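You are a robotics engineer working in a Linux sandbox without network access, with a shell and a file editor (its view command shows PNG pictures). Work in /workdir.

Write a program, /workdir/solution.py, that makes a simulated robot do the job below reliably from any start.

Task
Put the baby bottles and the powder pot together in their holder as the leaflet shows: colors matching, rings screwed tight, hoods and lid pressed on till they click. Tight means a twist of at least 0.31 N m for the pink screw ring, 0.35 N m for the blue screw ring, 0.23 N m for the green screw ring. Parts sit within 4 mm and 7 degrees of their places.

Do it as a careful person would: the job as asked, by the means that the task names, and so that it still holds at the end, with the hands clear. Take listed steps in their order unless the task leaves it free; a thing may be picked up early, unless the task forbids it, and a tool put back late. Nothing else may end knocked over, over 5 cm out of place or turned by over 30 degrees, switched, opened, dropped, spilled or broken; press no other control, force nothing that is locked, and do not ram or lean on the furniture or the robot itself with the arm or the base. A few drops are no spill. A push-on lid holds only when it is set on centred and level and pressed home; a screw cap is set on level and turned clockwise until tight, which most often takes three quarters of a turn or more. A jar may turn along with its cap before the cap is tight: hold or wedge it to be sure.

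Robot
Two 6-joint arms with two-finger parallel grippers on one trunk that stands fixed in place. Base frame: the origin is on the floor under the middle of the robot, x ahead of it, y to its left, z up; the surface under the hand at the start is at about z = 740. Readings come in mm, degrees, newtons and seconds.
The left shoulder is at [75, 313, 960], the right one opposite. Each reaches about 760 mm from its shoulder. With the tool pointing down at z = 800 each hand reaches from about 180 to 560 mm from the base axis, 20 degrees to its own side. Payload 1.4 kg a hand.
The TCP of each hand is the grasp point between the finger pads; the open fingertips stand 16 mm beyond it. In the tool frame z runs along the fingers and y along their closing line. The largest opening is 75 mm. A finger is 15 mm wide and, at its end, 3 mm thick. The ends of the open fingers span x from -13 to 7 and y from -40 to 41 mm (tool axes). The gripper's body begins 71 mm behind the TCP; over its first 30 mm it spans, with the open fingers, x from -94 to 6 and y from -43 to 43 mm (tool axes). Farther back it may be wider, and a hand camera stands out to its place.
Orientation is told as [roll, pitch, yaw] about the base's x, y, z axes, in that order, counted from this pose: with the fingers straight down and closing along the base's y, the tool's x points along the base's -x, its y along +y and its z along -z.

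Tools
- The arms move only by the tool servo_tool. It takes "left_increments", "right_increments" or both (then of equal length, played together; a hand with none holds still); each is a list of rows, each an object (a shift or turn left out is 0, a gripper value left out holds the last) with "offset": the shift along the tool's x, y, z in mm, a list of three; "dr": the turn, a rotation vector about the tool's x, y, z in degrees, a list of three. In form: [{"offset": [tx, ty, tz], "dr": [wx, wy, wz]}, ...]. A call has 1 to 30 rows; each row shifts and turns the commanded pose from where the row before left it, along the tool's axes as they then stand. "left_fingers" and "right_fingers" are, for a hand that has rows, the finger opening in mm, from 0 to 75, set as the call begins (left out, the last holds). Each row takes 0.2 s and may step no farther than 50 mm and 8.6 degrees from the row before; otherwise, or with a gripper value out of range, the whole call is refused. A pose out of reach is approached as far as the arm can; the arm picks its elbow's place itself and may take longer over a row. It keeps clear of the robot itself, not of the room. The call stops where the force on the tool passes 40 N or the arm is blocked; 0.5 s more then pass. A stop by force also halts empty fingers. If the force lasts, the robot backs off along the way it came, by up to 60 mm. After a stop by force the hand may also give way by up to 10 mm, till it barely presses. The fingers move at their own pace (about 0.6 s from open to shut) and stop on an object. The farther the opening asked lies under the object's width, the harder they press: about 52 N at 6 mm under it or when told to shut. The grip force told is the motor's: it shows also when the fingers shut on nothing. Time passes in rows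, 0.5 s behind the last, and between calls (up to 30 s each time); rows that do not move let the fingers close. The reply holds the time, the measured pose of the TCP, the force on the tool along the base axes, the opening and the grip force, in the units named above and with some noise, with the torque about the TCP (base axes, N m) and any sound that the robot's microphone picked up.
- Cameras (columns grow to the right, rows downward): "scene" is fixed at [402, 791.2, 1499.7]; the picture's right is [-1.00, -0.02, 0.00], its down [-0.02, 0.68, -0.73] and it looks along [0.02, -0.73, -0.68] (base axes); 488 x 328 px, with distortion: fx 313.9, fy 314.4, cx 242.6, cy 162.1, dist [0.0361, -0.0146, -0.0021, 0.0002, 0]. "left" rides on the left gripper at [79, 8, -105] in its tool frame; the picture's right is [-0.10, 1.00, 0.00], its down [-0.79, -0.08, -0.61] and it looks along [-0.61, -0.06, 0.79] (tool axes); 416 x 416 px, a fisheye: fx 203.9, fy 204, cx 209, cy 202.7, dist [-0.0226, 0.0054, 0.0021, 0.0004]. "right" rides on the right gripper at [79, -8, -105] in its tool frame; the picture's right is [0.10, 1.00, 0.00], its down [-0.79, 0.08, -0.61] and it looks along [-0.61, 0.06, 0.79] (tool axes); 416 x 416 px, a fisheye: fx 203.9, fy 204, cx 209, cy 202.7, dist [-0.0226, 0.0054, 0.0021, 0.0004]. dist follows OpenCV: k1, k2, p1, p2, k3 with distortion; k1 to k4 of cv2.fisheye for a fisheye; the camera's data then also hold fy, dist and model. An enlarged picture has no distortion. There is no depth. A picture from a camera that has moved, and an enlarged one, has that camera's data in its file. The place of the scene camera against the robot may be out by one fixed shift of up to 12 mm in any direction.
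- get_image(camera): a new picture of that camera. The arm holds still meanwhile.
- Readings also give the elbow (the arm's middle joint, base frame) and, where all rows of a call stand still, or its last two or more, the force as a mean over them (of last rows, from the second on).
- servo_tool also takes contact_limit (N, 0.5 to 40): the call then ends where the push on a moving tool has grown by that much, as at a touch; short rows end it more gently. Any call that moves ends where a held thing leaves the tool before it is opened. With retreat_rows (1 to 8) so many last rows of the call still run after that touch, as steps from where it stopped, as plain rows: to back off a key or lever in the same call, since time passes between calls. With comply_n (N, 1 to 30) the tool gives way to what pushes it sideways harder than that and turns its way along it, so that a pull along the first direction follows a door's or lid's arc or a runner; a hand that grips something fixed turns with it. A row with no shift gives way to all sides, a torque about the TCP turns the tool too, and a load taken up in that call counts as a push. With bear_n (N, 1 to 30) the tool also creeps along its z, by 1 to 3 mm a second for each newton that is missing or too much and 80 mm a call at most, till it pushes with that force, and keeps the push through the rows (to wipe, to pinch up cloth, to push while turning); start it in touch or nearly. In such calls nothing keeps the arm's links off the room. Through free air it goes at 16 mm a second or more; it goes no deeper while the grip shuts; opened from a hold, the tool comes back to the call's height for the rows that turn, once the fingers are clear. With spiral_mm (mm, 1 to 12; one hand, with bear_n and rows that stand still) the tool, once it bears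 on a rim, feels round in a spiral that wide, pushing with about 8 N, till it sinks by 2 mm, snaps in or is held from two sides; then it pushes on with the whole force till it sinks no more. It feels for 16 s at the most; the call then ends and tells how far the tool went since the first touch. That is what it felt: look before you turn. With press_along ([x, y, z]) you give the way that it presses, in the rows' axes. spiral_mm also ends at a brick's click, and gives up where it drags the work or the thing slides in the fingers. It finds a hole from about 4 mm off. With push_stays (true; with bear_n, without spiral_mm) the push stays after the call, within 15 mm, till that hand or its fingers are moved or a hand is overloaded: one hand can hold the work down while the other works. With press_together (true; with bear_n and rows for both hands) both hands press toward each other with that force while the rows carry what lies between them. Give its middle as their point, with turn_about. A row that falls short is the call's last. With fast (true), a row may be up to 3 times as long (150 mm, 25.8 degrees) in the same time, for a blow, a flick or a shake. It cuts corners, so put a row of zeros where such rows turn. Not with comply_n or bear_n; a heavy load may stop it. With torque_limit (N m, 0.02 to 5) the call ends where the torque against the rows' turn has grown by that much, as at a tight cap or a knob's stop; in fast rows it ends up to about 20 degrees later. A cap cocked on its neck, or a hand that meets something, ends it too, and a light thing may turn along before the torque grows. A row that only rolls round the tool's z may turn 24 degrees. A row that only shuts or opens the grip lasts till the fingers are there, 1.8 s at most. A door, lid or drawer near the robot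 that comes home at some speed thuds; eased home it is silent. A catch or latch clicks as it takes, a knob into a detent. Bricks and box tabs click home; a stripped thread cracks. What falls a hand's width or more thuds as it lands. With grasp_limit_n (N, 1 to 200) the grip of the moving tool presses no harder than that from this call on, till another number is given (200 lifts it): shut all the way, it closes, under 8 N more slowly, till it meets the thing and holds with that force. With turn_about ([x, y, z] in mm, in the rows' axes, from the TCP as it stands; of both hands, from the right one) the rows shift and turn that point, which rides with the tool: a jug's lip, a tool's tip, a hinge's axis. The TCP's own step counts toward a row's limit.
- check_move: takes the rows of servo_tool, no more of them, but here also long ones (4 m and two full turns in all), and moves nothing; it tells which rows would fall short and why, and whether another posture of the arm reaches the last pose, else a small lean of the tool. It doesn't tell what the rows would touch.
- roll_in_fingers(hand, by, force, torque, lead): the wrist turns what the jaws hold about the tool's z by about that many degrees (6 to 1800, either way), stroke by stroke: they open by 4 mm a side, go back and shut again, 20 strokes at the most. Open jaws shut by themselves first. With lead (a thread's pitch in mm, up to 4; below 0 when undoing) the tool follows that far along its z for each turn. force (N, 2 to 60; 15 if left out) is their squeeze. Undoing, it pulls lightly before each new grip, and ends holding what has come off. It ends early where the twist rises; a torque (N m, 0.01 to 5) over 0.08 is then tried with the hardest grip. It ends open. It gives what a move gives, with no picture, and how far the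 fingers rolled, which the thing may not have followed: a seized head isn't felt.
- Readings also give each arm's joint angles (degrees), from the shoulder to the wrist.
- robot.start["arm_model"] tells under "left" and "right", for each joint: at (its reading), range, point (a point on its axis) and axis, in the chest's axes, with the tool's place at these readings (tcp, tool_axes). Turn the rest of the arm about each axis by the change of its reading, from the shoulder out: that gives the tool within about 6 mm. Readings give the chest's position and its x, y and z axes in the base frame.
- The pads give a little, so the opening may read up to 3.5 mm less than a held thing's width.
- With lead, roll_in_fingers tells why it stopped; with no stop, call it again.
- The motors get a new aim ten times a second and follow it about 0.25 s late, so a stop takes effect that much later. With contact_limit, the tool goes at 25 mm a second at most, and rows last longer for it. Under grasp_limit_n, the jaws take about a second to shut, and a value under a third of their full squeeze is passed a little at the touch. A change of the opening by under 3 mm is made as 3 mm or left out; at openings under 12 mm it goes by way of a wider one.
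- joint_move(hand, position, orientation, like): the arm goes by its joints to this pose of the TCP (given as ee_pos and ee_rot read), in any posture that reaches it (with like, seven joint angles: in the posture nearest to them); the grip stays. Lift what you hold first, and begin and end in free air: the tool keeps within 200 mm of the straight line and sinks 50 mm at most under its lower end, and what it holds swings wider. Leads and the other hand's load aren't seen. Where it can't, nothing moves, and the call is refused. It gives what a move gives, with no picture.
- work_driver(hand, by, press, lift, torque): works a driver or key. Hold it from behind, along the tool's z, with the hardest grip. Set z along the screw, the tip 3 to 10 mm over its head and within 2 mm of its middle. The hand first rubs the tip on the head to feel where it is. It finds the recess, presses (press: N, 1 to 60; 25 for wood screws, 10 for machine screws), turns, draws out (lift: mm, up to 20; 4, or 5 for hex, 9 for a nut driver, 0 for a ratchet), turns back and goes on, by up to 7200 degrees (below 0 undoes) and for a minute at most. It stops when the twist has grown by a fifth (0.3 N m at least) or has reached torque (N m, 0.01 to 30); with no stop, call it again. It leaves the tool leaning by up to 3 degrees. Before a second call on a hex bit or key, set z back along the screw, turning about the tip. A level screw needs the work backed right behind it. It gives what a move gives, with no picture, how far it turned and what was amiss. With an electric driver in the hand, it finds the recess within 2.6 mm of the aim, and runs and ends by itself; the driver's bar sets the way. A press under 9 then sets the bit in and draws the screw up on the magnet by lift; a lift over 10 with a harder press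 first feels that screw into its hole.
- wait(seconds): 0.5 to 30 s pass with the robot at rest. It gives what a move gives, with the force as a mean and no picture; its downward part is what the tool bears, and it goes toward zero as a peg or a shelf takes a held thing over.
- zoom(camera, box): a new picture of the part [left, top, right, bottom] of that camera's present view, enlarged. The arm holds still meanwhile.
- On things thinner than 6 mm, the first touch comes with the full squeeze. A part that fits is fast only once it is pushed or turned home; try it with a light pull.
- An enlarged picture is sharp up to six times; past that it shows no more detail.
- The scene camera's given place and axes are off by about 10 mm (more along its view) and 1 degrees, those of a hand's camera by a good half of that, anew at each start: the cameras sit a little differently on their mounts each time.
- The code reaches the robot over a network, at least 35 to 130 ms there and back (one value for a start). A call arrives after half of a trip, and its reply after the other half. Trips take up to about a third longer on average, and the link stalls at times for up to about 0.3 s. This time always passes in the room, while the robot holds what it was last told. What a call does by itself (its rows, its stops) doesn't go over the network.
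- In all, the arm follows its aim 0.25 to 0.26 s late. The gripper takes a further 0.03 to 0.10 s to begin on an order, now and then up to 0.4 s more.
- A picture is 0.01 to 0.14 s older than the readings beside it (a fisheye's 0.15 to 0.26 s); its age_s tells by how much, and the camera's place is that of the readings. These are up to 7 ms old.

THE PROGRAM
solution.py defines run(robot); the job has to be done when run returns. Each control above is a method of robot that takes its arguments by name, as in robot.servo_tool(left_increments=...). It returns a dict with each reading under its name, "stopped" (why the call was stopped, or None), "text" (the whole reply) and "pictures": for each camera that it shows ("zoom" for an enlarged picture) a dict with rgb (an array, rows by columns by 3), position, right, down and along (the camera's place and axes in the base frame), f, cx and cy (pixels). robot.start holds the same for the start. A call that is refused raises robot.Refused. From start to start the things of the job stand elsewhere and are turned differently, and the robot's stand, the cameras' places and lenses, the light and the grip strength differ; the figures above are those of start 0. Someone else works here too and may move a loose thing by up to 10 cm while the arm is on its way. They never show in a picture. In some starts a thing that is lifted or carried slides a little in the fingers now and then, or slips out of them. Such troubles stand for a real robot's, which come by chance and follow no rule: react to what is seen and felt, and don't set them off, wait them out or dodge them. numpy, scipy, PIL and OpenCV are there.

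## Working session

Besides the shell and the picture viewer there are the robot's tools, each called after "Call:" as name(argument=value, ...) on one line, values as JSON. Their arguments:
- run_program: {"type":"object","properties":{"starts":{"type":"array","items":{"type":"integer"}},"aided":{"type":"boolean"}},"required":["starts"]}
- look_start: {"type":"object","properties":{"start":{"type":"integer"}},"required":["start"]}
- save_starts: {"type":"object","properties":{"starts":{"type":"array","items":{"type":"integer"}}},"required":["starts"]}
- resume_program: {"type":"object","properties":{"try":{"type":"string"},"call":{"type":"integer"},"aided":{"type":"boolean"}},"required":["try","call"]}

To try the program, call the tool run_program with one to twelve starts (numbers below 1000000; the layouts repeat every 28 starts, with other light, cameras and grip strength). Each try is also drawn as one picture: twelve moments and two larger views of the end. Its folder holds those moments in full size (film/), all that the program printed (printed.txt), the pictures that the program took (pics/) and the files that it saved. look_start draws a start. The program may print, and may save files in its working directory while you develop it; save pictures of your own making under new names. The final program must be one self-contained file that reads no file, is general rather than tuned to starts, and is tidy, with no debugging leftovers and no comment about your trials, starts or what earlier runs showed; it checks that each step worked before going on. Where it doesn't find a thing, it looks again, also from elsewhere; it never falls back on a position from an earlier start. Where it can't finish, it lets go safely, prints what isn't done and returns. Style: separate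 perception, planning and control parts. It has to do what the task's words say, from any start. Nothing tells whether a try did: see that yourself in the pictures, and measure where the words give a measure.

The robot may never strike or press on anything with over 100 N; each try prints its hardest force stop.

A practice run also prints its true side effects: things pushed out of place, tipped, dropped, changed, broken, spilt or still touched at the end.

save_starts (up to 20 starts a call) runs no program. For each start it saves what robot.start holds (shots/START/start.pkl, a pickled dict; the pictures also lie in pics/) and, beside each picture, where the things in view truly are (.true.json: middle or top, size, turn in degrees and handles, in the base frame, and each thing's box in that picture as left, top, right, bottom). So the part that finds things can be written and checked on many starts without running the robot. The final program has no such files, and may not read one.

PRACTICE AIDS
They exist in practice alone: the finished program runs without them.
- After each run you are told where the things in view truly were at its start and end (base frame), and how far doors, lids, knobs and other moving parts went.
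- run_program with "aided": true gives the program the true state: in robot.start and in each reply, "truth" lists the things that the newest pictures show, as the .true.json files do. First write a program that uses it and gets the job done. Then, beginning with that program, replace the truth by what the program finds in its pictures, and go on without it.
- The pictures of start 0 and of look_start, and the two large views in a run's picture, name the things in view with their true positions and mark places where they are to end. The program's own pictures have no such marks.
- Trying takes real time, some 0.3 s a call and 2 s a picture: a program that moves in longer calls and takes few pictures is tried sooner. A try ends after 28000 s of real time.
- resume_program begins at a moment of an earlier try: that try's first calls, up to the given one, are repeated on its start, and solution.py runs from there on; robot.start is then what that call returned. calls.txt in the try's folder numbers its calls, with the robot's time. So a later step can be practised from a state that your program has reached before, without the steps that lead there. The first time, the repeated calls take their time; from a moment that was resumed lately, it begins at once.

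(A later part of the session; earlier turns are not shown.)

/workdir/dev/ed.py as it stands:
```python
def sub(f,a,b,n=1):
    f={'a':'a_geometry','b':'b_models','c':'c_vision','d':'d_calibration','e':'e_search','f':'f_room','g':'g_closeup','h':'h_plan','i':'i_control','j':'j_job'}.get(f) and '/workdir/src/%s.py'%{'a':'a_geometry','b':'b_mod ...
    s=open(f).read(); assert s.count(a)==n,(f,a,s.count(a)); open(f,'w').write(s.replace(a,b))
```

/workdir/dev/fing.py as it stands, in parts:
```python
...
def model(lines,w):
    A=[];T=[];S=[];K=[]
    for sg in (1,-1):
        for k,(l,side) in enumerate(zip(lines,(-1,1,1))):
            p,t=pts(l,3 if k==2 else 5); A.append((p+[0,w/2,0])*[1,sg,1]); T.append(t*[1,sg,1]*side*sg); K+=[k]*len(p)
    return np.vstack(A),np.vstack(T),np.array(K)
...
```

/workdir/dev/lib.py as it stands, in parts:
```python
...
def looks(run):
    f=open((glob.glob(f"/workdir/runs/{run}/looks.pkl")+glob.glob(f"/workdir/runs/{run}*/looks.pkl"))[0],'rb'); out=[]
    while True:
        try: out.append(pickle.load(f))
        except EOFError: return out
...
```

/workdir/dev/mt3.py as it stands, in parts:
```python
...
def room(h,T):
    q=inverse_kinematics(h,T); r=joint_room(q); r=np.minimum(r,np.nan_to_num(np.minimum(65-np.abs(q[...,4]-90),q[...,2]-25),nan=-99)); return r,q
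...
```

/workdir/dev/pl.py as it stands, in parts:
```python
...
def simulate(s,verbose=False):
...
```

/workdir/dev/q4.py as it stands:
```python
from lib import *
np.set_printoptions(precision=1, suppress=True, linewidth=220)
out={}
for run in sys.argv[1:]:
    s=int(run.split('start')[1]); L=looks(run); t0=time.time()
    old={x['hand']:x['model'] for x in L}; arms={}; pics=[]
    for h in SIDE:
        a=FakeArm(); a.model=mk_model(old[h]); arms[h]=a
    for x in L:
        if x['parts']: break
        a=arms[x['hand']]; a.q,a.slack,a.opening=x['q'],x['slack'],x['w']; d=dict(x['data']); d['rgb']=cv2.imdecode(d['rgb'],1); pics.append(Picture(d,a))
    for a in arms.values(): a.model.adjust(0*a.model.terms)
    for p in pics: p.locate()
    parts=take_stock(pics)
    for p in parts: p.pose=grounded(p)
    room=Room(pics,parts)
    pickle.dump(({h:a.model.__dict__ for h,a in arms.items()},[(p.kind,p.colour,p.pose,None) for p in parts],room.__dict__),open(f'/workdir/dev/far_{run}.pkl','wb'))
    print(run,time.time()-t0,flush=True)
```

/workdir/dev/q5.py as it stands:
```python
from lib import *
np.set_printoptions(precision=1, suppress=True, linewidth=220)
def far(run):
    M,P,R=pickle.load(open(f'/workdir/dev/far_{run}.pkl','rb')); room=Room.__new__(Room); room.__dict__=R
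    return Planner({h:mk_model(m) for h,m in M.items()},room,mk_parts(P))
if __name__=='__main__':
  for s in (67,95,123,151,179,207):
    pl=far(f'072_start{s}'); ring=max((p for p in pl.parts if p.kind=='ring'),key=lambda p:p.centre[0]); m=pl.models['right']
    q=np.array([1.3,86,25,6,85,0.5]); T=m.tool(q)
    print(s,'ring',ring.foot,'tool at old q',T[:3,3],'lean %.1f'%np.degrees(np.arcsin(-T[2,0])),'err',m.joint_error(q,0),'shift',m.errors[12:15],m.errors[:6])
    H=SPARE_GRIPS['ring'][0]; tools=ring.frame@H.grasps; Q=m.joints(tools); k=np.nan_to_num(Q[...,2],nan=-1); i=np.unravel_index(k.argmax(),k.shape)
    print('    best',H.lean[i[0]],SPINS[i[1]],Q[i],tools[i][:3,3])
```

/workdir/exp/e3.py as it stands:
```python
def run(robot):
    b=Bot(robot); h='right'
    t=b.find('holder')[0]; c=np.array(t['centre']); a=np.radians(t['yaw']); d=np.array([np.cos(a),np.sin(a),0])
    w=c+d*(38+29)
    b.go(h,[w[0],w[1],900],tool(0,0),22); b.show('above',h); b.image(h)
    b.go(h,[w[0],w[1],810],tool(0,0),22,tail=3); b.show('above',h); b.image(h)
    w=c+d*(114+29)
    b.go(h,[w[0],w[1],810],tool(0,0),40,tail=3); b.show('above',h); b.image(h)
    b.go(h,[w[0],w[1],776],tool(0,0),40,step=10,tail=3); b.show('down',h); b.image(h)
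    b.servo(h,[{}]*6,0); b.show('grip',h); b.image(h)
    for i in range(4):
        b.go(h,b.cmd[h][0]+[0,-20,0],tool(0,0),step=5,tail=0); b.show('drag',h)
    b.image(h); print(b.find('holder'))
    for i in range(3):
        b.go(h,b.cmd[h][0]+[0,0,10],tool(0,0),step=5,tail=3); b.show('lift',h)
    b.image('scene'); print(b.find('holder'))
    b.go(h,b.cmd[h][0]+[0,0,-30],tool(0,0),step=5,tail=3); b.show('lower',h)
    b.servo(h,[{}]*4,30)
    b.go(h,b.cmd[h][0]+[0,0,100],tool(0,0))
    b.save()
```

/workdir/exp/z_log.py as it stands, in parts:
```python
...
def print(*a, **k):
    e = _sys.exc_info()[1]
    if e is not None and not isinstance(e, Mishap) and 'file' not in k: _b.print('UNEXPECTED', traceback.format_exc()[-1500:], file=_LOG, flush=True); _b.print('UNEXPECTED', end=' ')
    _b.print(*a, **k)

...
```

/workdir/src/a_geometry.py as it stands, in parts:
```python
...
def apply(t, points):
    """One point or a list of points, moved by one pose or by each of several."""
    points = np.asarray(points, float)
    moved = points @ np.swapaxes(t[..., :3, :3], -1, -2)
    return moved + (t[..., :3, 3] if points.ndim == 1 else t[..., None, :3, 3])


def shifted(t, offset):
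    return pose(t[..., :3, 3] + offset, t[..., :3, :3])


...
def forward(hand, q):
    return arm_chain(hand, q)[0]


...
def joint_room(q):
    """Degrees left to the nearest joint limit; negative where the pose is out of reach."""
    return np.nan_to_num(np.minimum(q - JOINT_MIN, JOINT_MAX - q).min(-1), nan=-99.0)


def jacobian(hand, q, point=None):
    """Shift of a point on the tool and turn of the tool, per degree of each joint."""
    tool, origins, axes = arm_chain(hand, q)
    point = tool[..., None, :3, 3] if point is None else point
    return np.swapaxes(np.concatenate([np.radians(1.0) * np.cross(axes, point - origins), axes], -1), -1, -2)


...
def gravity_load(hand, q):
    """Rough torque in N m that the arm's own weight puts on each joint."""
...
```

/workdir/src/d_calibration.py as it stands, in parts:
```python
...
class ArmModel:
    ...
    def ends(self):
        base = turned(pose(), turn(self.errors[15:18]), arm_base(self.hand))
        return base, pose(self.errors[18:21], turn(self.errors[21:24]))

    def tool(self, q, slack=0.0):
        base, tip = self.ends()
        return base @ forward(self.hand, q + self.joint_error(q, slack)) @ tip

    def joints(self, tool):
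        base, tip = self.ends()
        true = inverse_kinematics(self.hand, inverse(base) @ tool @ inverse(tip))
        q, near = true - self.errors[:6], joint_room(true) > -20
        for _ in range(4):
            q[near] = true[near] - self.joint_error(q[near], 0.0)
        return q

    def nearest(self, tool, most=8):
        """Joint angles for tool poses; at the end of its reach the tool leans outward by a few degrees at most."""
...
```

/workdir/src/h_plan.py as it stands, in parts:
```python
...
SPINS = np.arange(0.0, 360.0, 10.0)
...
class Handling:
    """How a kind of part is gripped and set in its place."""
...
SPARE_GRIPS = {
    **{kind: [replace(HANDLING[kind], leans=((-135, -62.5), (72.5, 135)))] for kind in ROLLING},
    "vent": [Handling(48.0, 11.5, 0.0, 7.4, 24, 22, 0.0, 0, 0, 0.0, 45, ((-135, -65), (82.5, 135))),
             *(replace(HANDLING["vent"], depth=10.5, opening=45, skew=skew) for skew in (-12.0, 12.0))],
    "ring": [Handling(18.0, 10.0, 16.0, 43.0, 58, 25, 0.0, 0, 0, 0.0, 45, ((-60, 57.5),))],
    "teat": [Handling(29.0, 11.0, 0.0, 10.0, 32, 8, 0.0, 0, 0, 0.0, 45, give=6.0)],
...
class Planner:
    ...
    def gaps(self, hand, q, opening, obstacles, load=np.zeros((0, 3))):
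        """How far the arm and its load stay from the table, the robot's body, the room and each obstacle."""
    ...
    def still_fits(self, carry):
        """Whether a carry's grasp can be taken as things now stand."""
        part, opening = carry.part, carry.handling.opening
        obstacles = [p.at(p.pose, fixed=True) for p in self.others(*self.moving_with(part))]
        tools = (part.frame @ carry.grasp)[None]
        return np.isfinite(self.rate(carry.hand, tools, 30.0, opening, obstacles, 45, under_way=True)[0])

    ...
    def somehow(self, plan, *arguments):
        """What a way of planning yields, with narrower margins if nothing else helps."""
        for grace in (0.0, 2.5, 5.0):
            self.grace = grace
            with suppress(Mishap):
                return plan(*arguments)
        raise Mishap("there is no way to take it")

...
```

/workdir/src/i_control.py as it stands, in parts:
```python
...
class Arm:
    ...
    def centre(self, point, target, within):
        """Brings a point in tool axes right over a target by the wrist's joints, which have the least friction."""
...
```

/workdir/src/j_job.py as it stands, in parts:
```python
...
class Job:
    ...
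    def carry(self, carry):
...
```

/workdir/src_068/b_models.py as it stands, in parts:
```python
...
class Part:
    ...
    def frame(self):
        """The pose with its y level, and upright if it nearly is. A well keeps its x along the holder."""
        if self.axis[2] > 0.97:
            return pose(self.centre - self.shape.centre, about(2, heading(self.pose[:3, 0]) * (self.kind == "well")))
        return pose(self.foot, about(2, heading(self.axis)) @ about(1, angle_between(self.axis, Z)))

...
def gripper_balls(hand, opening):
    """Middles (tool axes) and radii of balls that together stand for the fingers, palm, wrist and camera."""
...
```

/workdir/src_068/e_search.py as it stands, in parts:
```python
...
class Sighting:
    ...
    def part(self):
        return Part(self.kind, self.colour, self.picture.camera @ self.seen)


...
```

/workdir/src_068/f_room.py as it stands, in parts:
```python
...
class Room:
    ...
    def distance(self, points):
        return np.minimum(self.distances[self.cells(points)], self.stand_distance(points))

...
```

```bash
cd /workdir/dev; cat p12.py p13.py; cat p12a.txt p12b.txt | cut -c1-220 | head -60; cat e3.py; grep -n -A12 "blue ring@\[7" ../runs/068_start263/log.txt | cut -c1-220 | head -40
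```

```text
from lib import *
np.set_printoptions(precision=1, suppress=True, linewidth=220)
D=sum([pickle.load(open(f,'rb')) for f in ('p1a.pkl','p1b.pkl','p1c.pkl','p1d.pkl','p1e.pkl','p6.pkl')],[])
def resid(cam,d):
    e=apply(inverse(cam),d['true']); r=length(d['seen'])[:,None]
    return np.r_[((unit(e)-unit(d['seen']))*r/(0.6+0.0015*r)).ravel(),((length(e)[:,None]/r-1)/0.025).ravel()]
def soft(r,c=2.5): return np.sign(r)*c*np.sqrt(np.log1p((r/c)**2))
def jac(h,q):
    T,o,a=arm_chain(h,q); return np.concatenate([np.radians(1.)*np.cross(a,T[...,None,:3,3]-o),a],-1).swapaxes(-1,-2)
def tool(m,Q,SL,var,L):
    e=m.errors; base=turned(pose(),turn(e[15:18]),arm_base(m.hand)); tip=pose(e[18:21],turn(e[21:24]))
    th=Q+m.joint_error(Q,SL); d=e[12:15]
    if var=='0': return shifted(base@forward(m.hand,th)@tip,d)
    J=jac(m.hand,th if 'o' in var else Q); dq=np.linalg.solve(J,np.r_[d,0,0,0]*np.ones((len(Q),1))[...,None].swapaxes(1,2).swapaxes(1,2).reshape(len(Q),1).repeat(1,1)) if 0 else np.linalg.solve(J,np.broadcast_to(np.r_[d,0,0,0],(len(Q),6))[...,None])[...,0]
    if var[0]=='A': dq=dq*np.minimum(1,L/np.abs(dq).max(1))[:,None]
    if var[0]=='B': dq=np.clip(dq,-L,L)
    if var[0]=='C': dq=dq*np.minimum(1,L/length(dq))[:,None]
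    if var[0]=='T': n=np.abs(dq).max(1)+1e-9; dq=dq*(L*np.tanh(n/L)/n)[:,None]
    if var[0]=='S':   # constant shift, scaled
        return shifted(base@forward(m.hand,th)@tip,d*np.minimum(1,L/np.abs(dq).max(1))[:,None])
    return base@forward(m.hand,th+dq)@tip
def fit(run,h,var,L,x0=None):
    own=[d for d in D if d['run']==run and d['hand']==h]; m=mk_model(own[0]['model']); Q=np.array([d['q'] for d in own]); SL=np.array([d['slack'] for d in own])
    def f(x):
        m.adjust(x); C=tool(m,Q,SL,var,L)@m.mount
        return np.r_[soft(np.concatenate([resid(c,d) for c,d in zip(C,own)])),x]
    r=least_squares(f,np.zeros(24) if x0 is None else x0,ftol=1e-4); f(r.x); return r.cost,r.x,m,own
ARMS=[('068_start124','right'),('066_start128','left'),('068_start156','left'),('058_start68','right'),('061_start97','left'),('061_start101','left'),('061_start93','right'),('066_start235','right'),('068_start263','right'),('061_start94','left'),('061_start98','right'),('060_start92','right')]
if __name__=='__main__':
    X={}
    for spec in sys.argv[1:]:
        var,L=spec.split(':'); L=float(L); cs=[]
        for a in ARMS:
            c,x,m,own=fit(*a,var,L,X.get(a)); X[a]=x; cs.append(c)
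        print(spec,'%.0f'%sum(cs),np.round(cs).astype(int),flush=True)
from p12 import *
var,L=sys.argv[1].split(':'); L=float(L)
for a in ARMS:
    c,x,m,own=fit(*a,var,L); e=m.errors; last={}
    print(a,e[:6],e[12:15],'%.0f'%c)
    for d in own:
        dq=np.linalg.solve(jacobian(a[1],d['q']),np.r_[e[12:15],0,0,0])
        if np.abs(dq).max()<7 or ('kind' not in d and len(d['seen'])<3): continue
        k=(round(d['q'][2]/5),round(d['q'][3]/15),'kind' in d)
        if k in last: continue
        last[k]=1; cam=tool(m,d['q'][None],d['slack'][None],var,L)[0]@m.mount
        r=least_squares(lambda x: resid(shifted(cam,x),d),np.zeros(3)).x
        print('     ','C' if 'kind' in d else 'w',d['n'],'q3 %.0f q4 %.0f dq %.0f'%(d['q'][2],d['q'][3],dq[2]),r@about(2,-SIDE[a[1]]*d['q'][0]))
A:8.6 978 [ 87 138  70 121  40  92   9  64  88 131  73  64]
C:11.5 982 [ 89 137  71 124  39  93  10  63  87 131  71  67]
C:12.5 1001 [ 94 139  75 127  38  95  10  62  87 134  70  71]
Co:11.5 1047 [107 147  82 139  39  94  11  63  90 133  73  69]
Ao:9.5 1052 [108 147  83 141  39  94  11  62  90 133  73  70]
('068_start124', 'right') [-0.1  0.5  0.5 -6.2 -1.1 -0.2] [-24.5  -1.8   3. ] 87
      w 9 q3 63 q4 66 dq 8 [ 0.2 -0.1 -0.7]
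      w 22 q3 46 q4 71 dq 13 [-0.6 -2.1 -0.9]
      w 30 q3 85 q4 23 dq 9 [-0.1  0.8  0.5]
      w 42 q3 62 q4 66 dq 9 [2.1 0.  0.4]
      C 27 q3 76 q4 63 dq 9 [ 0.4 -1.   0.3]
('066_start128', 'left') [-0.  -0.1  0.4  5.7 -1.5 -1.7] [24.4  3.1 -3.4] 138
      w 12 q3 40 q4 80 dq -17 [-1.2  0.2 -2.1]
      w 14 q3 67 q4 64 dq -8 [-0.3  0.5 -0.3]
      w 30 q3 37 q4 73 dq -12 [ 0.2 -1.1 -1.2]
      w 50 q3 61 q4 68 dq -10 [1.  2.1 1.3]
      w 60 q3 71 q4 64 dq -8 [ 1.8 -0.2 -0.4]
      C 31 q3 37 q4 73 dq -12 [-1.9 -1.   3.5]
      C 51 q3 61 q4 68 dq -10 [-0.3  0.8  0.6]
      C 59 q3 76 q4 61 dq -9 [ 0.4 -0.4  1.1]
      C 67 q3 42 q4 39 dq -20 [-5.3 -1.4  4.2]
      C 279 q3 29 q4 81 dq -29 [ 0.3 -1.8 -2. ]
      C 280 q3 21 q4 77 dq -66 [ 0.4 -0.6 -3.2]
      C 294 q3 40 q4 67 dq -23 [-0.7 -1.6 -1.3]
('068_start156', 'left') [-0.1 -0.1  0.6  5.2 -1.6 -2. ] [24.7  4.4 -2.1] 70
      w 12 q3 66 q4 66 dq -9 [-0.3  0.8  0.3]
      w 26 q3 41 q4 72 dq -10 [-0.9  0.   0.1]
      C 27 q3 41 q4 72 dq -10 [-0.7 -0.3  1.8]
      C 50 q3 76 q4 61 dq -9 [ 0.6 -0.8  1.7]
      C 58 q3 38 q4 43 dq -23 [-1.4 -2.7  0.2]
      C 59 q3 35 q4 39 dq -28 [-1.2 -3.1 -0.7]
      C 196 q3 71 q4 38 dq -10 [ 0.4 -0.5 -0.8]
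      C 221 q3 46 q4 64 dq -19 [-0.3 -0.2 -0.3]
('058_start68', 'right') [-0.4  0.5 -0.1 -6.1 -1.4 -0.3] [-24.1  -0.6   4.3] 121
      w 9 q3 63 q4 66 dq 8 [-0.8  1.  -0.3]
      w 13 q3 40 q4 80 dq 16 [-1.1 -4.8 -1.5]
      w 22 q3 76 q4 64 dq 9 [ 0.8 -0.5  0.8]
      w 26 q3 44 q4 72 dq 12 [-0.1 -1.2  0. ]
      w 34 q3 46 q4 60 dq 18 [-0.7 -4.8 -2. ]
      C 23 q3 76 q4 64 dq 9 [ 1.1 -0.7  0.3]
('061_start97', 'left') [0.4 0.3 0.4 3.9 1.8 4.9] [19.7  1.3  1. ] 40
      w 12 q3 40 q4 80 dq -16 [-0.2  1.3  1.3]
      w 14 q3 66 q4 64 dq -8 [-0.4  0.4  1.2]
      w 16 q3 62 q4 66 dq -7 [-1.4  0.3  3.4]
      w 47 q3 53 q4 72 dq -9 [1.6 1.  0.4]
      w 53 q3 28 q4 74 dq -30 [-0.1 -0.3 -1.8]
      C 54 q3 28 q4 74 dq -30 [-1.1 -0.4 -1.3]
      C 186 q3 58 q4 61 dq -11 [ 2.1  0.8 -1.3]
      C 207 q3 38 q4 37 dq -19 [ 1.5 -0.3 -2.2]
('061_start101', 'left') [ 0.2  0.2  0.5 -4.3  1.2  0.3] [-16.4  -1.7   4.4] 92
      w 12 q3 41 q4 80 dq 10 [-0.2  0.7 -0.3]
      w 57 q3 43 q4 32 dq 8 [ 1.  -1.4  0.9]
      w 81 q3 32 q4 80 dq 14 [ 0.   1.9 -1.4]
      C 34 q3 39 q4 32 dq 16 [-1.5  0.9 -1.1]
      C 56 q3 47 q4 24 dq 12 [-0.4  0.3 -0.2]
      C 80 q3 43 q4 74 dq 12 [ 0.7  0.2 -0.8]
('061_start93', 'right') [-0.2 -0.   0.3  3.7 -1.5 -0.7] [17.3 -2.1 -3.3] 9
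      C 167 q3 43 q4 37 dq -13 [ 1.1  0.3 -1.7]
('066_start235', 'right') [-0.8  0.6  0.4  2.8 -2.5 -5.5] [14.7  1.5 -3.6] 64
      w 13 q3 40 q4 80 dq -9 [ 0.3 -0.2  0.4]
from ed import sub
sub('a', '''    point = tool[:3, 3] if point is None else point
    return np.vstack([np.radians(1.0) * np.cross(axes, point - origins).T, axes.T])
''', '''    point = tool[..., None, :3, 3] if point is None else point
    return np.swapaxes(np.concatenate([np.radians(1.0) * np.cross(axes, point - origins), axes], -1), -1, -2)
''')
sub('d', '''    The errors are, in turn: joint offsets, joint sag per N m, the base's shift and lean, the tool's shift and lean.
    """
''', '''    The errors are, in turn: joint offsets, joint sag per N m, a shift of the TCP, the base's lean, the tool's shift
    and lean. The TCP's shift comes about in the joints, none of which adds more than MOST_SHIFT degrees to it.
    """
    MOST_SHIFT = 8.6
''')
sub('d', '''        return self.errors[:6] + self.errors[6:12] * gravity_load(self.hand, q) - self.PLAY * slack

    def ends(self):
        base = turned(pose(), turn(self.errors[15:18]), arm_base(self.hand))
        return shifted(base, self.errors[12:15]), pose(self.errors[18:21], turn(self.errors[21:24]))
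''', '''        q = np.clip(np.nan_to_num(q), JOINT_MIN, JOINT_MAX)
        shift = np.linalg.inv(jacobian(self.hand, q))[..., :3] @ self.errors[12:15]
        shift /= np.maximum(np.abs(shift).max(-1, keepdims=True) / self.MOST_SHIFT, 1.0)
        return self.errors[:6] + self.errors[6:12] * gravity_load(self.hand, q) + shift - self.PLAY * slack

    def ends(self):
        base = turned(pose(), turn(self.errors[15:18]), arm_base(self.hand))
        return base, pose(self.errors[18:21], turn(self.errors[21:24]))
''')
sub('d', '''    def joints(self, tool, slack=0.0):
        base, tip = self.ends()
        q = inverse_kinematics(self.hand, inverse(base) @ tool @ inverse(tip))
        return q - self.joint_error(q - self.errors[:6], slack)
''', '''    def joints(self, tool):
        base, tip = self.ends()
        true = inverse_kinematics(self.hand, inverse(base) @ tool @ inverse(tip))
        q, near = true - self.errors[:6], joint_room(true) > -20
        for _ in range(4):
            q[near] = true[near] - self.joint_error(q[near], 0.0)
        return q
''')
sub('d', "        q = np.clip(np.nan_to_num(q), JOINT_MIN, JOINT_MAX)\n", "        q = np.clip(q, JOINT_MIN, JOINT_MAX)\n")
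# swallowed commands
sub('i', '''        self.effort = IDLE
        self.trail''', '''        self.effort, self.curbed = IDLE, False
        self.trail''')
sub('i', '''        """Ends the tool's effort. After a stop the commanded pose is not known; it is set to the measured one then."""
        if self.command is not None and self.effort is not IDLE:
            self.body.exert({self.hand: IDLE})
        if self.command is None:
            self.command, self.way, self.effort = read_pose(self.body.reply, self.hand), np.zeros(6), IDLE
''', '''        """Ends the tool's effort.

        After a stop, or a command that the robot has curbed, the commanded pose is set anew to the measured one.
        """
        if self.command is not None and self.effort is not IDLE and not self.curbed:
            self.body.exert({self.hand: IDLE})
        if self.command is None or self.curbed:
            self.command, self.way = read_pose(self.body.reply, self.hand), np.zeros(6)
            self.effort, self.curbed = IDLE, False
''')
sub('i', '''                arm.command = np.linalg.multi_dot([arm.command, *chunk]) if known else None
''', '''                arm.command = np.linalg.multi_dot([arm.command, *chunk]) if known else None
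                arm.curbed |= f"{hand} hand out of reach" in reply["text"]
''')
sub('i', '''            stopped = self.call("servo_tool", ways, **rows, **options)["stopped"]
''', '''            reply = self.call("servo_tool", ways, **rows, **options)
            stopped = reply["stopped"]
''')
```

```bash
cd /workdir/dev; export OMP_NUM_THREADS=1; grep -A14 "start235\|start263" p12b.txt | cut -c1-200; grep -n "ring@\[ *7" ../runs/068_start263/log.txt | cut -c1-220 | head; cat > q6.py <<'EOF'
from q5 import *
pl=far('072_start67'); m=pl.models['right']; q=np.array([1.3,86,25,6,85,0.5])
print('nominal',forward('right',q)[:3,3]); print('errors',m.errors)
base,tip=m.ends()
off=m.errors[:6]+m.errors[6:12]*gravity_load('right',q); print('off',off,'load',gravity_load('right',q))
print('offsets only',(base@forward('right',q+off)@tip)[:3,3])
dq=np.linalg.inv(jacobian('right',q))[:,:3]@m.errors[12:15]; print('dq',dq)
print('new',m.tool(q)[:3,3])
for run in ('068_start263','066_start235','065_start67'):
  for x in looks(run):
    if x['hand']=='right' and x['q'][1]>80 and x['q'][2]<35 and x['parts']:
        print(run,x['n'],x['q'],'old errors',x['model']['errors'][:18]); break
EOF
python3 q6.py
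```

```text
('066_start235', 'right') [-0.8  0.6  0.4  2.8 -2.5 -5.5] [14.7  1.5 -3.6] 64
      w 13 q3 40 q4 80 dq -9 [ 0.3 -0.2  0.4]
      w 32 q3 46 q4 54 dq -9 [ 1.  -0.1  0.9]
      C 168 q3 51 q4 65 dq -10 [-0.2  0.2  0.3]
      C 189 q3 31 q4 14 dq -21 [ 0.6  7.1 -4.4]
      C 190 q3 26 q4 8 dq -32 [-0.1 10.8 -5.3]
('068_start263', 'right') [-0.9  0.4  0.3  2.8 -2.6 -5.5] [15.9  1.1 -1.1] 88
      w 158 q3 56 q4 78 dq -7 [ 1.4 -0.2 -0.2]
      C 157 q3 58 q4 60 dq -9 [ 0.5 -0.4  0.3]
      C 178 q3 23 q4 18 dq -43 [ 1.5 11.1 -3.1]
      C 181 q3 20 q4 10 dq -65 [ 0.3 10.3 -3.4]
('061_start94', 'left') [-0.1  0.7  0.3  2.3  0.2 -2.2] [12.3 -3.3  0.2] 131
      w 12 q3 41 q4 80 dq -9 [-0.5  1.6  0.9]
      w 26 q3 53 q4 73 dq -7 [-1.3 -0.4 -0.2]
      w 33 q3 38 q4 43 dq -13 [-0.7  0.2  0.4]
      w 57 q3 34 q4 69 dq -15 [ 0.3 -0.5  0.6]
      w 96 q3 54 q4 62 dq -8 [ 0.6 -0.2  1.5]
      w 138 q3 45 q4 80 dq -9 [ 3.6 -2.8  0.8]
      C 27 q3 53 q4 73 dq -7 [-0.9 -1.3 -0. ]
      C 34 q3 38 q4 43 dq -13 [-1.1 -0.5 -0.9]
      C 58 q3 34 q4 69 dq -15 [-0.6 -0.9 -1.6]
687:1134.5 #667  take R Carry(right blue ring@[ 783.7 -262.1  755. ]/0 SPARE lean 55 -> rest [ 501. -346.  755.] lean 55 cost 6.8)
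688:1142.3 #671    ~ judge pic178 Sight 0.92 blue ring@[ 796.4 -272.1  761.9]/0 d[ 12.7 -10.    6.9] [blue screw ring [781.0, -264.0, 751.0] yaw 176.0 tilt 0 z[740.0, 761.0]]
693:1163.1 #678  take R Carry(right blue ring@[ 783.7 -262.1  755. ]/0 SPARE lean 55 -> rest [ 501. -346.  755.] lean 55 cost 8.3)
694:1168.0 #682    ~ judge pic180 Sight 0.91 blue ring@[ 796.2 -271.4  761.2]/0 d[12.4 -9.3  6.2] [blue screw ring [781.0, -264.0, 751.0] yaw 176.0 tilt 0 z[740.0, 761.0]]
696:1177.0 #686    ~ judge pic181 Sight 0.78 blue ring@[ 798.8 -271.1  762. ]/0 d[2.6 0.3 0.9] [blue screw ring [781.0, -264.0, 751.0] yaw 176.0 tilt 0 z[740.0, 761.0]]
697:1177.0 #686    ~ judge pic181 Sight 0.78 blue ring@[ 798.8 -271.1  762. ]/0 d[ 0.  0. -0.] [blue screw ring [781.0, -264.0, 751.0] yaw 176.0 tilt 0 z[740.0, 761.0]]
698:1177.0 #686    ~ judge pic181 Sight 0.78 blue ring@[ 798.8 -271.1  762. ]/0 d[ 8.7  2.  -0.1] [blue screw ring [781.0, -264.0, 751.0] yaw 176.0 tilt 0 z[740.0, 761.0]]
699:1177.0 #686    ~ judge pic181 Sight 0.78 blue ring@[ 798.8 -271.1  762. ]/0 d[17.3  4.  -0.2] [blue screw ring [781.0, -264.0, 751.0] yaw 176.0 tilt 0 z[740.0, 761.0]]
700:1177.0 #686    ~ judge pic181 Sight 0.77 blue ring@[ 798.8 -271.1  762. ]/0 d[-8.7 -2.   0.1] [blue screw ring [781.0, -264.0, 751.0] yaw 176.0 tilt 0 z[740.0, 761.0]]
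nominal [ 786.6 -268.6  798.6]
errors [-0.5  0.1  0.   3.7 -2.5 -5.3 -0.   0.  -0.   0.4  0.2  0.  16.2  0.3 -5.4 -0.3 -1.  -0.  -0.8  0.1 -1.2 -0.2 -0.3  0. ]
off [-0.5  0.6  0.   4.2 -2.5 -5.3] load [ 0.  15.2  6.5  1.2  0.   0. ]
offsets only [ 776.2 -272.9  792.3]
dq [ -0.   18.7 -37.1  18.4  -0.   -0. ]
new [ 778.5 -272.9  791.1]
068_start263 181 [ 1.4 88.9 20.  10.  84.8  0.6] old errors [-0.6  0.1  0.3  3.4 -2.5 -5.6 -0.   0.   0.   0.3  0.2  0.  16.2  1.1 -4.6 -0.3 -0.9 -0. ]
066_start235 190 [ 1.6 85.9 25.7  8.4 85.3  0.3] old errors [-0.7  0.1 -0.1  3.7 -2.6 -5.6 -0.   0.   0.   0.3  0.1  0.  12.8  0.3 -3.1 -0.2 -0.8 -0. ]
065_start67 24 [ 1.4 86.5 24.7  7.4 85.3  0.3] old errors [-0.6  0.2 -0.4  4.2 -2.4 -5.3 -0.   0.  -0.   0.3  0.1  0.  12.1  0.1 -5.  -0.1 -0.7 -0. ]
```

```bash
cd /workdir; cat src/g_closeup.py; for r in runs/05[1-9]* runs/06* runs/07*; do if [ -f $r/looks.pkl ]; then s=${r##*start}; echo "$((s%28)) $(basename $r) $(stat -c %s $r/looks.pkl)"; fi; done | sort -n -s -k1,1 | awk '{printf "%s:%s(%dM) ", $1,$2,$3/1e6} END {print ""}'
```

```text
# =============================================================================
# Perception: close looks and things that have moved
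# =============================================================================

# The radius and the height of a ring on each kind of part that shows its colour from above.
RIMS = {"well": (30, 26), "bottle": (26, 80), "pot": (22, 55), "vent": (13, 90), "teat": (9, 16), "ring": (21, 19),
        "feeder": (21, 120), "hood": (22, 40), "lid": (22, 12)}


def framing(lens, camera, parts, margin, floor):
    """The square of a camera's view that holds what of the parts lies over a height, with a margin in mm."""
    points = np.vstack([part.skin for part in parts])
    points = apply(inverse(camera), points[points[:, 2] > floor])
    pixels = lens.project(points)
    low, high = pixels.min(0), pixels.max(0)
    half = np.clip(max(high - low) / 2 + margin * lens.focal[0] / length(points.mean(0)), 35, 130)
    middle = np.clip((low + high) / 2, half, lens.size - half)
    return np.round(np.r_[middle - half, middle + half]).astype(int).tolist()


def grounded(part):
    """The part's pose, put on the table unless it is seen well over it; a stretched arm sags and sees all too high."""
    gap = part.skin[:, 2].min() - TABLE
    return shifted(part.pose, -gap * Z) if gap < (16 if part.loose else 4) else part.pose


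def misread(q, seen, part):
    """Whether a part only seems to lie elsewhere, as the readings of a stretched arm are least true."""
    return q[2] < 42 and length(flat(seen.centre - part.centre)) < 22


def shift_all(parts, motion):
    for part in parts:
        part.pose = pose(apply(motion, part.foot), turn(turn_vector(motion[:3, :3] @ part.pose[:3, :3])))


def level_part(motion, point):
    """What a motion does within the table's plane, at a point."""
    return shifted(turned(pose(), about(2, heading(motion[:3, 0])), point), flat(apply(motion, point) - point))


def fit_tilted(picture, part, others, search, spread, tilt, axes=np.eye(3), pivot=None):
    """The part as it is fitted with the given freedom, and the score of that."""
    for _ in range(3 if part.kind == "vent" else 1):   # seen end on, a vent shows its tilt only faintly
        fit = fit_parts(picture, [part], search, spread, tilt, others, axes, pivot)
        part = part.at(fit.motion @ part.pose)
    return part, float(np.sqrt(fit.quality * overlap(picture, part, others)))


def fit_loose(picture, part, others):
    """The sighting of a part on the table, which may be nearer or farther than was thought."""
    best = first = judge(picture, part, 12.0, others, 2.0)
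    for share in (0.0, -0.06, -0.12, 0.06):
        if best.score < 0.8:
            guess = first.part.at(shifted(first.part.pose, share * (part.centre - picture.eye)))
            sighting = judge(picture, guess, 12.0, others, 8.0)
            best = sighting if sighting.score > max(best.score, first.score + 0.08) else best
    return best


def fit_held(picture, part, others):
    """The part as it truly sits between the fingers, where it may have slid, swung and been squashed."""
    axes, pivot = picture.tool[:3, :3], apply(picture.tool, 8.0 * Z)
    across = axes[:, 1] @ part.pose[:3, :3]
    soft = 0.6 * part.shape.soft < picture.opening < part.shape.soft - 0.8
    give = 1 - (picture.opening + 0.8) / part.shape.soft if soft else 0.0
    squash = pose(rotation=np.eye(3) - give * np.outer(across, across))

    def fitted(angle, search, spread, swing):
        guess = part.at(turned(part.pose, turn(angle * axes[:, 1]), pivot) @ squash)
        found, score = fit_tilted(picture, guess, others, search, spread, swing, axes, pivot)
        return part.at(found.pose @ np.linalg.inv(squash)), score

    vent, teat = part.kind == "vent", part.kind == "teat"
    best = fitted(0, 6.0, (3, 1, 2), 12.0 if vent else (0.7, 0.7 if teat else 3, 0.7))
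    for angle in (0, -12, 12, -26, 26):
        if best[1] < 0.6:
            found, score = fitted(angle, 16.0, (10, 1, 10), 12.0 if vent else (2, 6, 2))
            best = max(best, (found, score - 0.15), key=lambda option: option[1])
    return best


def fit_seated(picture, part, others):
    """The part as it sits on its stack, maybe askew, and the score of that."""
    best = fit_tilted(picture, part, others, 9.0, (6, 6, 4), (3, 3, 0))
    for angle in range(0, 360, 60):
        if best[1] < 0.55:
            guess = part.at(shifted(turned(part.pose, turn(22 * direction(angle)), part.foot), 6 * Z))
            found, score = fit_tilted(picture, guess, others, 14.0, (10, 10, 5), (9, 9, 0))
            best = max(best, (found, score - 0.08), key=lambda option: option[1])
    return best


def rim_search(picture, parts, middle):
    """The motion that best lays the parts' rims on their colours, within a hand's width of where they were."""
    cell = 4.0
    line, radii = cell * np.arange(-70, 71), cell * np.hypot(*np.indices((21, 21)) - 10)
    moves = np.array(box(line[42:-42], line[42:-42], np.arange(-60.0, 61.0, 3.0)))
    scores = 0.0
    for part in parts:
        (radius, height), offset = RIMS[part.kind], part.foot - middle
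        pixels = picture.pixels(middle + np.reshape(box(line, line, [offset[2] + height]), (len(line), -1, 3)))
        rim = (np.abs(radii - radius) < 2.6).astype(np.float32)
        match = cv2.filter2D(sample(picture.paint(part), pixels) * picture.lens.covers(pixels), -1, rim / rim.sum())
        places = moves + length(flat(offset)) * direction(heading(offset) + moves[:, 2])
        cells = np.round(places[:, :2] / cell).astype(int) + 70
        scores = scores + match[cells[:, 0], cells[:, 1]]
    move = moves[scores.argmax()]
    return shifted(turned(pose(), about(2, move[2]), middle), flat(move))


def follow_holder(picture, fixed, others):
    """Moves the wells and what is in them to where the picture shows them."""
    middle = np.mean([part.foot for part in fixed if part.kind == "well"], 0)

    def fitted(motion):
        fit = fit_parts(picture, [part.at(motion @ part.pose) for part in fixed], 9.0, (15, 15, 2), (0, 0, 4), others)
        return fit.quality, level_part(fit.motion @ motion, middle)

    shown = sum(outline(picture, part, others + [p for p in fixed if p is not part]).share
                for part in fixed if length(part.foot - picture.eye) < 430 and picture.sees(part.centre, -20))
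    if shown > 1.5:
        best = fitted(pose())
        if best[0] < 0.45:
            quality, motion = fitted(rim_search(picture, fixed, middle))
            best = (quality, motion) if quality > best[0] + 0.08 else best
        if best[0] > 0.3:
            shift_all(fixed, best[1])


def follow_part(picture, part, others):
    """Moves a loose part to where the picture shows it."""
    if (length(part.centre - picture.eye) > 430 or not picture.sees(part.centre, 15)
            or outline(picture, part, others).share < 0.7):
        return
    best = judge(picture, part, 8.0, others, 2.0)
    if best.score < 0.45:
        near = [s for s in detect(picture, [(part.kind, part.colour)], others, True)
                if length(s.part.centre - part.centre) < 150 and s.score > max(0.55, best.score + 0.2)]
        best = max([best] + near, key=lambda sighting: sighting.score)
    found = best.part
    gap, sight = found.skin[:, 2].min() - TABLE, found.centre - picture.eye
    vague = length(sight) > 230 and part.kind != "vent"   # its size in the picture hardly tells its distance
    place = shifted(found.pose, -gap / sight[2] * sight) if vague and 4 < gap < 25 else grounded(found)
    seen = part.at(place)
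    if best.score > 0.55 and length(seen.centre - part.centre) > 5 and not misread(picture.q, seen, part):
        part.pose = place


def review(picture, parts, carried):
    """Brings the places of the parts that are not carried up to date with a wide picture."""
    fixed = [part for part in parts if not part.loose and part not in carried]
    if fixed:
        follow_holder(picture, fixed, [p for p in parts if p not in fixed])
    for part in parts:
        if part.loose and part not in carried:
            follow_part(picture, part, [p for p in parts if p is not part])
0:060_start84(63M) 1:051_start1(5M) 1:060_start85(54M) 2:060_start86(63M) 2:061_start114(58M) 3:052_start3(65M) 3:068_start115(76M) 4:051_start4(5M) 4:052_start4(58M) 4:068_start116(57M) 5:054_start33(60M) 5:068_start117(57M) 6:060_start90(53M) 7:054_start35(60M) 7:068_start119(63M) 8:060_start92(52M) 9:061_start93(50M) 10:061_start94(54M) 11:054_start39(71M) 11:055_start39(8M) 11:056_start67(75M) 11:060_start95(42M) 11:061_start123(53M) 11:062_start123(8M) 11:062_start67(7M) 11:062_start95(6M) 11:063_start11(8M) 11:063_start123(8M) 11:063_start151(7M) 11:063_start179(8M) 11:063_start207(8M) 11:063_start39(7M) 11:063_start67(7M) 11:063_start95(6M) 11:064_start123(7M) 11:064_start151(6M) 11:064_start179(7M) 11:064_start207(6M) 11:064_start67(8M) 11:064_start95(6M) 11:065_start123(7M) 11:065_start151(6M) 11:065_start179(6M) 11:065_start207(6M) 11:065_start67(7M) 11:065_start95(6M) 11:066_start235(56M) 11:068_start263(59M) 11:072_start123(5M) 11:072_start151(5M) 11:072_start179(5M) 11:072_start207(5M) 11:072_start67(5M) 11:072_start95(5M) 12:054_start40(67M) 12:055_start40(9M) 12:056_start68(67M) 12:057_start68(64M) 12:058_start68(83M) 12:068_start124(34M) 13:061_start97(57M) 14:061_start98(72M) 15:056_start43(47M)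 15:060_start99(54M) 16:056_start44(81M) 16:057_start44(81M) 16:058_start44(93M) 16:066_start128(70M) 16:068_start156(49M) 17:061_start101(67M) 18:061_start102(76M) 19:066_start103(56M) 20:052_start20(51M) 20:068_start132(61M) 21:066_start105(51M) 23:066_start107(57M) 24:066_start108(53M) 25:066_start109(59M) 26:060_start82(58M) 27:066_start111(60M) 
```

```bash
cd /workdir/dev; export OMP_NUM_THREADS=1; cat > e8.py <<'EOF'
from ed import sub
sub('h','''        q, high = self.models[hand].joints(tools), self.models[hand].nearest(shifted(tools, lift * Z), 2 * grace)
''','''        q, high = self.models[hand].nearest(tools, grace), self.models[hand].nearest(shifted(tools, lift * Z), 2 * grace)
''')
sub('h','''        grace = min(self.grace + 3.0 * under_way, 6.0)
        q, high = self.models[hand].nearest(tools, grace), self.models[hand].nearest(shifted(tools, lift * Z), 2 * grace)
''','''        model, grace = self.models[hand], min(self.grace + 3.0 * under_way, 6.0)
        q, high = model.nearest(tools, self.grace), model.nearest(shifted(tools, lift * Z), 2 * grace)
''')
sub('h','''self.models[carry.hand].joints(tools), opening, obstacles)[3:]''','''self.models[carry.hand].nearest(tools), opening, obstacles)[3:]''')
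EOF
PYTHONPATH=. python3 e8.py
cat > q7.py <<'EOF'
from q5 import *
for s in (67,95,123,151,179,207):
    pl=far(f'072_start{s}'); ring=max((p for p in pl.parts if p.kind=='ring'),key=lambda p:p.centre[0]); m=pl.models['right']; t0=time.time()
    try:
        c=pl.somehow(pl.next_carry,ring,0); T=c.part.frame@c.grasp; q=m.nearest(T)
        print(s,c.part.name,c.hand,c.lean,'grace',pl.grace,'cost %.1f'%c.cost,q,'lean %.1f'%np.degrees(np.arcsin(-m.tool(q)[2,0])),pl.gaps(c.hand,q[None],58,[])[:,0],pl.still_fits(c),'%.0fs'%(time.time()-t0))
    except Mishap as e: print(s,e)
EOF
python3 q7.py
```

```text
67 blue ring right 55.0 grace 5.0 cost 12.8 [ 2.2 88.5 23.9  5.5 85.8  0.8] lean 59.0 [  5.9 418.3  -2.1] True 13s
95 blue ring right 55.0 grace 5.0 cost 10.6 [ 2.1 85.6 29.7  2.5 85.7  0.9] lean 59.0 [  5.9 417.7  -2.1] True 13s
123 blue ring right 55.0 grace 5.0 cost 11.3 [ 2.3 86.6 27.5  3.8 86.   1.1] lean 59.0 [  5.9 417.6  -2.1] True 12s
151 blue ring right 55.0 grace 5.0 cost 11.1 [ 2.4 86.5 27.6  3.9 85.9  1. ] lean 59.0 [  5.8 417.9  -2.2] True 13s
179 blue ring right 55.0 grace 5.0 cost 9.7 [ 2.2 83.9 32.5  1.3 85.7  0.7] lean 59.0 [  5.9 416.5  -2.1] True 13s
207 there is no way to take it
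```

```bash
cd /workdir; cat src/f_room.py; cd dev; cat > q8.py <<'EOF'
from q5 import *
for s in (67,207):
    pl=far(f'072_start{s}'); ring=max((p for p in pl.parts if p.kind=='ring'),key=lambda p:p.centre[0]); m=pl.models['right']
    H=SPARE_GRIPS['ring'][0]
    for li in (-1,-2,-3,-4):
        T=ring.frame@H.grasps[li]; Q=m.nearest(T,5); ok=joint_room(Q)>0
        for q,sp in zip(Q[ok],SPINS[ok]):
            if abs(q[5])>30: continue
            mid,rad=gripper_balls('right',58); pts=apply(m.tool(q),mid); d=pl.room.distance(pts)-rad
            print(s,H.lean[li],sp,q,'lean %.1f'%np.degrees(np.arcsin(-m.tool(q)[2,0])),pl.gaps('right',q[None],58,[])[:,0],pts[d.argmin()],rad[d.argmin()])
EOF
OMP_NUM_THREADS=1 python3 q8.py
```

```text
# =============================================================================
# Perception: what else stands on the table
# =============================================================================

POST_HEIGHT, POST_RADIUS, POST_PITCH = 45.0, 9.0, 68.5
STAND_HALF = (95.0, 30.0)


class Room:
    """A map of heights. Space is empty where the pictures show the bare table or the floor through it."""
    CELL = 5.0
    ORIGIN = np.array([50.0, -850.0, TABLE])
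    SIZE = (180, 340, 72)

    def __init__(self, pictures, parts):
        self.ground = self.ORIGIN + self.CELL * np.moveaxis(np.indices(self.SIZE[:2] + (1,)), 0, -1)[:, :, 0]
        views = [picture.open_view(parts) for picture in pictures]
        woods = [ndimage.binary_erosion(picture.colour("wood") > 0.5) for picture in pictures]
        hits, looks = self.votes(pictures, [np.logical_and(woods, views), views])
        labels, _ = ndimage.label(ndimage.binary_opening(hits >= np.maximum(2, 0.4 * looks), iterations=2))
        self.wood = labels == np.bincount(labels[labels > 0]).argmax()
        table = cv2.convexHull(np.argwhere(self.wood)[:, ::-1].astype(np.int32))
        table = cv2.fillConvexPoly(np.zeros(self.SIZE[:2], np.uint8), table, 1) > 0
        inner, bare = ndimage.binary_erosion(table, iterations=4), ndimage.binary_erosion(self.wood, iterations=3)
        clear, telling = [], []
        for picture, wood, view in zip(pictures, woods, views):
            pixels = picture.grid(1)
            behind = self.cells(picture.on_level(pixels, TABLE))[:2]
            beside = ~inner[behind] & (picture.rays(pixels)[..., 2] < -0.6) & (picture.colour("grey") > 0.5)
            clear.append(view & (wood | beside))
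            telling.append(view & bare[behind])
        self.heights = self.carve(pictures, views, clear, telling)
        self.posts = self.find_posts(pictures, [picture.open_view() for picture in pictures])
        self.wood |= table & np.any([self.under(part, 25.0) for part in parts], 0)
        self.forget(parts)

    def cells(self, points):
        index = np.clip(np.round((points - self.ORIGIN) / self.CELL), 0, np.array(self.SIZE) - 1).astype(int)
        return tuple(np.moveaxis(index, -1, 0))

    def votes(self, pictures, masks, height=0.0, where=True):
        """For each list of masks, one mask a picture: on how many of them each cell lies at a height."""
        rows, columns = np.nonzero(np.broadcast_to(where, self.SIZE[:2]))
        points = self.ground[rows, columns] + height * Z
        counts = np.zeros((len(masks),) + self.SIZE[:2], int)
        for picture, *own in zip(pictures, *masks):
            pixels = picture.pixels(points)
            shown = picture.lens.covers(pixels) & (length(points - picture.eye) < 750)
            u, v = np.round(pixels[shown]).astype(int).T
            counts[:, rows[shown], columns[shown]] += np.array([mask[v, u] for mask in own])
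        return counts

    def carve(self, pictures, views, clear, telling):
        """A column is solid up to where it is first seen through, or as high as it hides bare table."""
        hiding = np.logical_and(telling, np.logical_not(clear))
        heights, base, solid = np.zeros(self.SIZE[:2]), True, True
        for height in np.arange(0.0, self.CELL * self.SIZE[2] - 60, 8.0):
            hits, looks, hides, tells = self.votes(pictures, [clear, views, hiding, telling], height, base)
            thinnest = np.ones(2 * [int(max(2, height / 30))])
            solid = ndimage.binary_opening(solid & (hits < np.maximum(2, 0.3 * looks)) & (hits < looks), thinnest)
            tall = ndimage.binary_opening((hides > 0.8 * tells) & (tells > 1), thinnest)
            heights[solid | tall] = 1.1 * height + 4.0
            base = heights > 0
        return base * ndimage.grey_dilation(ndimage.grey_closing(heights, (4, 4)), (2, 2))

    def find_posts(self, pictures, views):
        """The three hollow posts of the vents' stand, told by their dark mouths; none if they don't show."""
        low = np.kron(ndimage.binary_dilation((self.heights > 0) & (self.heights < 150), iterations=2), np.ones((2, 2)))
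        index = np.argwhere(low)
        points = self.ORIGIN + np.c_[(index - 0.5) * self.CELL / 2, np.full(len(index), POST_HEIGHT)]
        darkness, looks = np.zeros((2,) + low.shape)
        for picture, view in zip(pictures, views):
            light, pixels = np.log(picture.rgb.mean(-1) + 5), picture.pixels(points)
            shown = picture.lens.covers(pixels) & (length(points - picture.eye) < 500)
            u, v = np.round(pixels[shown]).astype(int).T
            darkness[tuple(index[shown].T)] += ((cv2.GaussianBlur(light, (0, 0), 3.0) - light) * view)[v, u]
            looks[tuple(index[shown].T)] += view[v, u]
        darkness = ndimage.grey_dilation(darkness / (looks + 1), (2, 2))
        steps = POST_PITCH * direction(np.arange(0.0, 180.0, 2.0))[:, None] * [[-1], [0], [1]]
        middles = np.argsort(-darkness[tuple(index.T)])[:400]
        trios = np.round(index[middles, None, None] + steps[..., :2] * 2 / self.CELL).astype(int)
        scores = ndimage.map_coordinates(darkness, np.moveaxis(trios, -1, 0), order=0)
        best = np.unravel_index(np.sqrt(np.maximum(scores, 0)).sum(-1).argmax(), scores.shape[:2])
        return points[middles[best[0]]] + steps[best[1]] if np.median(scores[best]) > 0.15 else np.zeros((0, 3))

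    def under(self, part, margin):
        """The cells over which a part lies."""
        spine = apply(part.pose, np.linspace(0, part.shape.height, 12)[:, None] * Z)
        radius = 8.0 if part.kind == "vent" and part.axis[2] < 0.9 else part.shape.reach
        return length(flat(self.ground[:, :, None] - spine)).min(-1) < radius + margin

    def forget(self, parts):
        """Takes out of the map what is known to be parts of the set."""
        for part in parts:
            self.heights[self.under(part, 6.0)] = 0.0
        stand = self.stand_distance(self.ground)
        self.heights[stand < 22] = 0.0
        filled = self.CELL * np.arange(self.SIZE[2]) < self.heights[..., None] - 5.0
        self.distances = (self.CELL * ndimage.distance_transform_edt(~filled) - self.CELL / 2).astype(np.float32)
        self.bare = self.CELL * ndimage.distance_transform_edt(self.wood & (self.heights == 0) & (stand > 0))

    def stand_distance(self, points):
        distance = np.full(points.shape[:-1], 99.0)
        if len(self.posts):
            near = length(points - self.posts[1]) < 170
            x, y, z = ((points[near] - self.posts[1]) @ about(2, heading(self.posts[2] - self.posts[0]))).T
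            plate = np.c_[np.abs(x) - STAND_HALF[0], np.abs(y) - STAND_HALF[1], z + POST_HEIGHT - PLATE]
            posts = np.c_[np.hypot(np.minimum(np.abs(x), np.abs(np.abs(x) - POST_PITCH)), y) - POST_RADIUS, z - 2]
            distance[near] = np.minimum(length(np.maximum(plate, 0)), length(np.maximum(posts, 0)))
        return distance

    def distance(self, points):
        return np.minimum(self.distances[self.cells(points)], self.stand_distance(points))

    def space(self, points):
        """How far the bare table reaches round each point."""
        return self.bare[self.cells(points)[:2]]
67 57.5 0.0 [ 4.3 84.  33.4 -0.2 95.7  7.6] lean 59.5 [  4.1 414.4 -10.5] [ 628.2 -270.1  762.1] 18.0
67 57.5 10.0 [ 2.2 85.1 31.1  1.1 85.5  1. ] lean 59.5 [  4.1 416.7  -3.9] [ 631.9 -297.   762.1] 18.0
67 57.5 20.0 [ 0.1 87.3 27.8  1.6 75.4 -5.7] lean 61.3 [ -0.4 418.3  -8.4] [ 640.7 -322.8  757.6] 18.0
67 57.5 350.0 [  6.3  86.8  28.2   2.2 105.9  14.2] lean 60.4 [  1.6 414.1  -6.6] [ 629.3 -243.   759.6] 18.0
67 55.0 0.0 [ 4.2 85.9 29.1  2.7 95.6  7.7] lean 59.0 [  5.7 416.1 -10.4] [ 628.3 -270.1  763.7] 18.0
67 55.0 10.0 [ 2.2 88.5 23.9  5.5 85.8  0.8] lean 59.0 [  5.9 418.3  -2.1] [ 632.1 -297.   763.9] 18.0
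207 57.5 0.0 [ 4.3 84.2 32.7  0.2 95.6  7.8] lean 59.5 [  4.1 414.7 -13.1] [ 628.4 -271.3  762.1] 18.0
207 57.5 10.0 [ 2.2 85.6 30.   1.8 85.4  1.2] lean 59.5 [  4.1 417.   -3.9] [ 632.1 -298.1  762.1] 18.0
207 57.5 20.0 [ 0.2 88.6 25.1  3.  75.3 -5.5] lean 61.3 [ -0.4 418.5  -8.7] [ 640.9 -323.9  757.6] 18.0
207 57.5 350.0 [  6.3  87.1  27.3   2.8 105.7  14.4] lean 60.4 [  1.6 414.3  -6.8] [ 629.5 -244.2  759.6] 18.0
207 55.0 0.0 [ 4.3 86.4 27.8  3.4 95.5  7.8] lean 59.0 [  5.7 416.3 -13. ] [ 628.6 -271.3  763.7] 18.0
207 55.0 10.0 [ 2.3 84.2 33.1 -0.5 85.7  1. ] lean 60.0 [  3.3 415.8  -4.7] [ 632.5 -298.1  761.3] 18.0
```

```bash
cd /workdir/dev; export OMP_NUM_THREADS=1; cat > e8.py <<'EOF'
from ed import sub
sub('h','3.0 * under_way, 6.0)','3.0 * under_way, 7.0)')
sub('h','for grace in (0.0, 2.5, 5.0):','for grace in (0.0, 2.5, 5.0, 6.5):')
sub('h','Handling(18.0, 10.0, 16.0, 43.0','Handling(18.0, 11.5, 16.0, 43.0')
EOF
PYTHONPATH=. python3 e8.py; python3 q7.py
cat > q9.py <<'EOF'
from q5 import *
import pl as PL
for run in sys.argv[1:]:
    PL.setup=lambda s: far(run)
    print(run,end=' '); PL.simulate(int(run.split('start')[1])%28,True)
EOF
A="060_start84 060_start85 061_start114 068_start115 068_start116 068_start117 060_start90 068_start119 060_start92 061_start93 061_start94 068_start124 061_start97"
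B="061_start98 060_start99 068_start156 061_start101 061_start102 066_start103 068_start132 066_start105 066_start107 066_start108 066_start109 060_start82 066_start111"
sed -i 's/for a in arms.values(): a.model.adjust(0\*a.model.terms)/for a in arms.values(): a.model.adjust(np.zeros(24))/' q4.py
(nohup sh -c "python3 q4.py $A; python3 q9.py $A" > o1.txt 2>&1 &); (nohup sh -c "python3 q4.py $B; python3 q9.py $B" > o2.txt 2>&1 &)
```

```text
67 blue ring right 55.0 grace 5.0 cost 10.3 [ 2.2 85.3 30.4  2.2 85.8  0.8] lean 59.0 [  5.9 417.1  -2.1] True 13s
95 blue ring right 55.0 grace 5.0 cost 9.7 [ 2.1 83.9 33.   0.8 85.7  0.9] lean 59.0 [  5.9 416.5  -2.1] True 13s
123 blue ring right 55.0 grace 5.0 cost 9.9 [ 2.3 84.6 31.7  1.7 85.9  1.1] lean 59.0 [  5.9 416.4  -2.1] True 13s
151 blue ring right 55.0 grace 5.0 cost 9.8 [ 2.3 84.4 31.7  1.9 85.9  1. ] lean 59.0 [  5.9 416.7  -2.1] True 13s
179 blue ring right 57.5 grace 5.0 cost 9.7 [ 2.2 83.7 32.7  1.8 85.4  0.9] lean 58.5 [  6.7 416.5  -1.3] True 12s
207 blue ring right 55.0 grace 5.0 cost 10.7 [ 2.3 85.8 29.1  3.  85.6  1. ] lean 59.0 [  5.9 417.3  -2.1] True 13s
```

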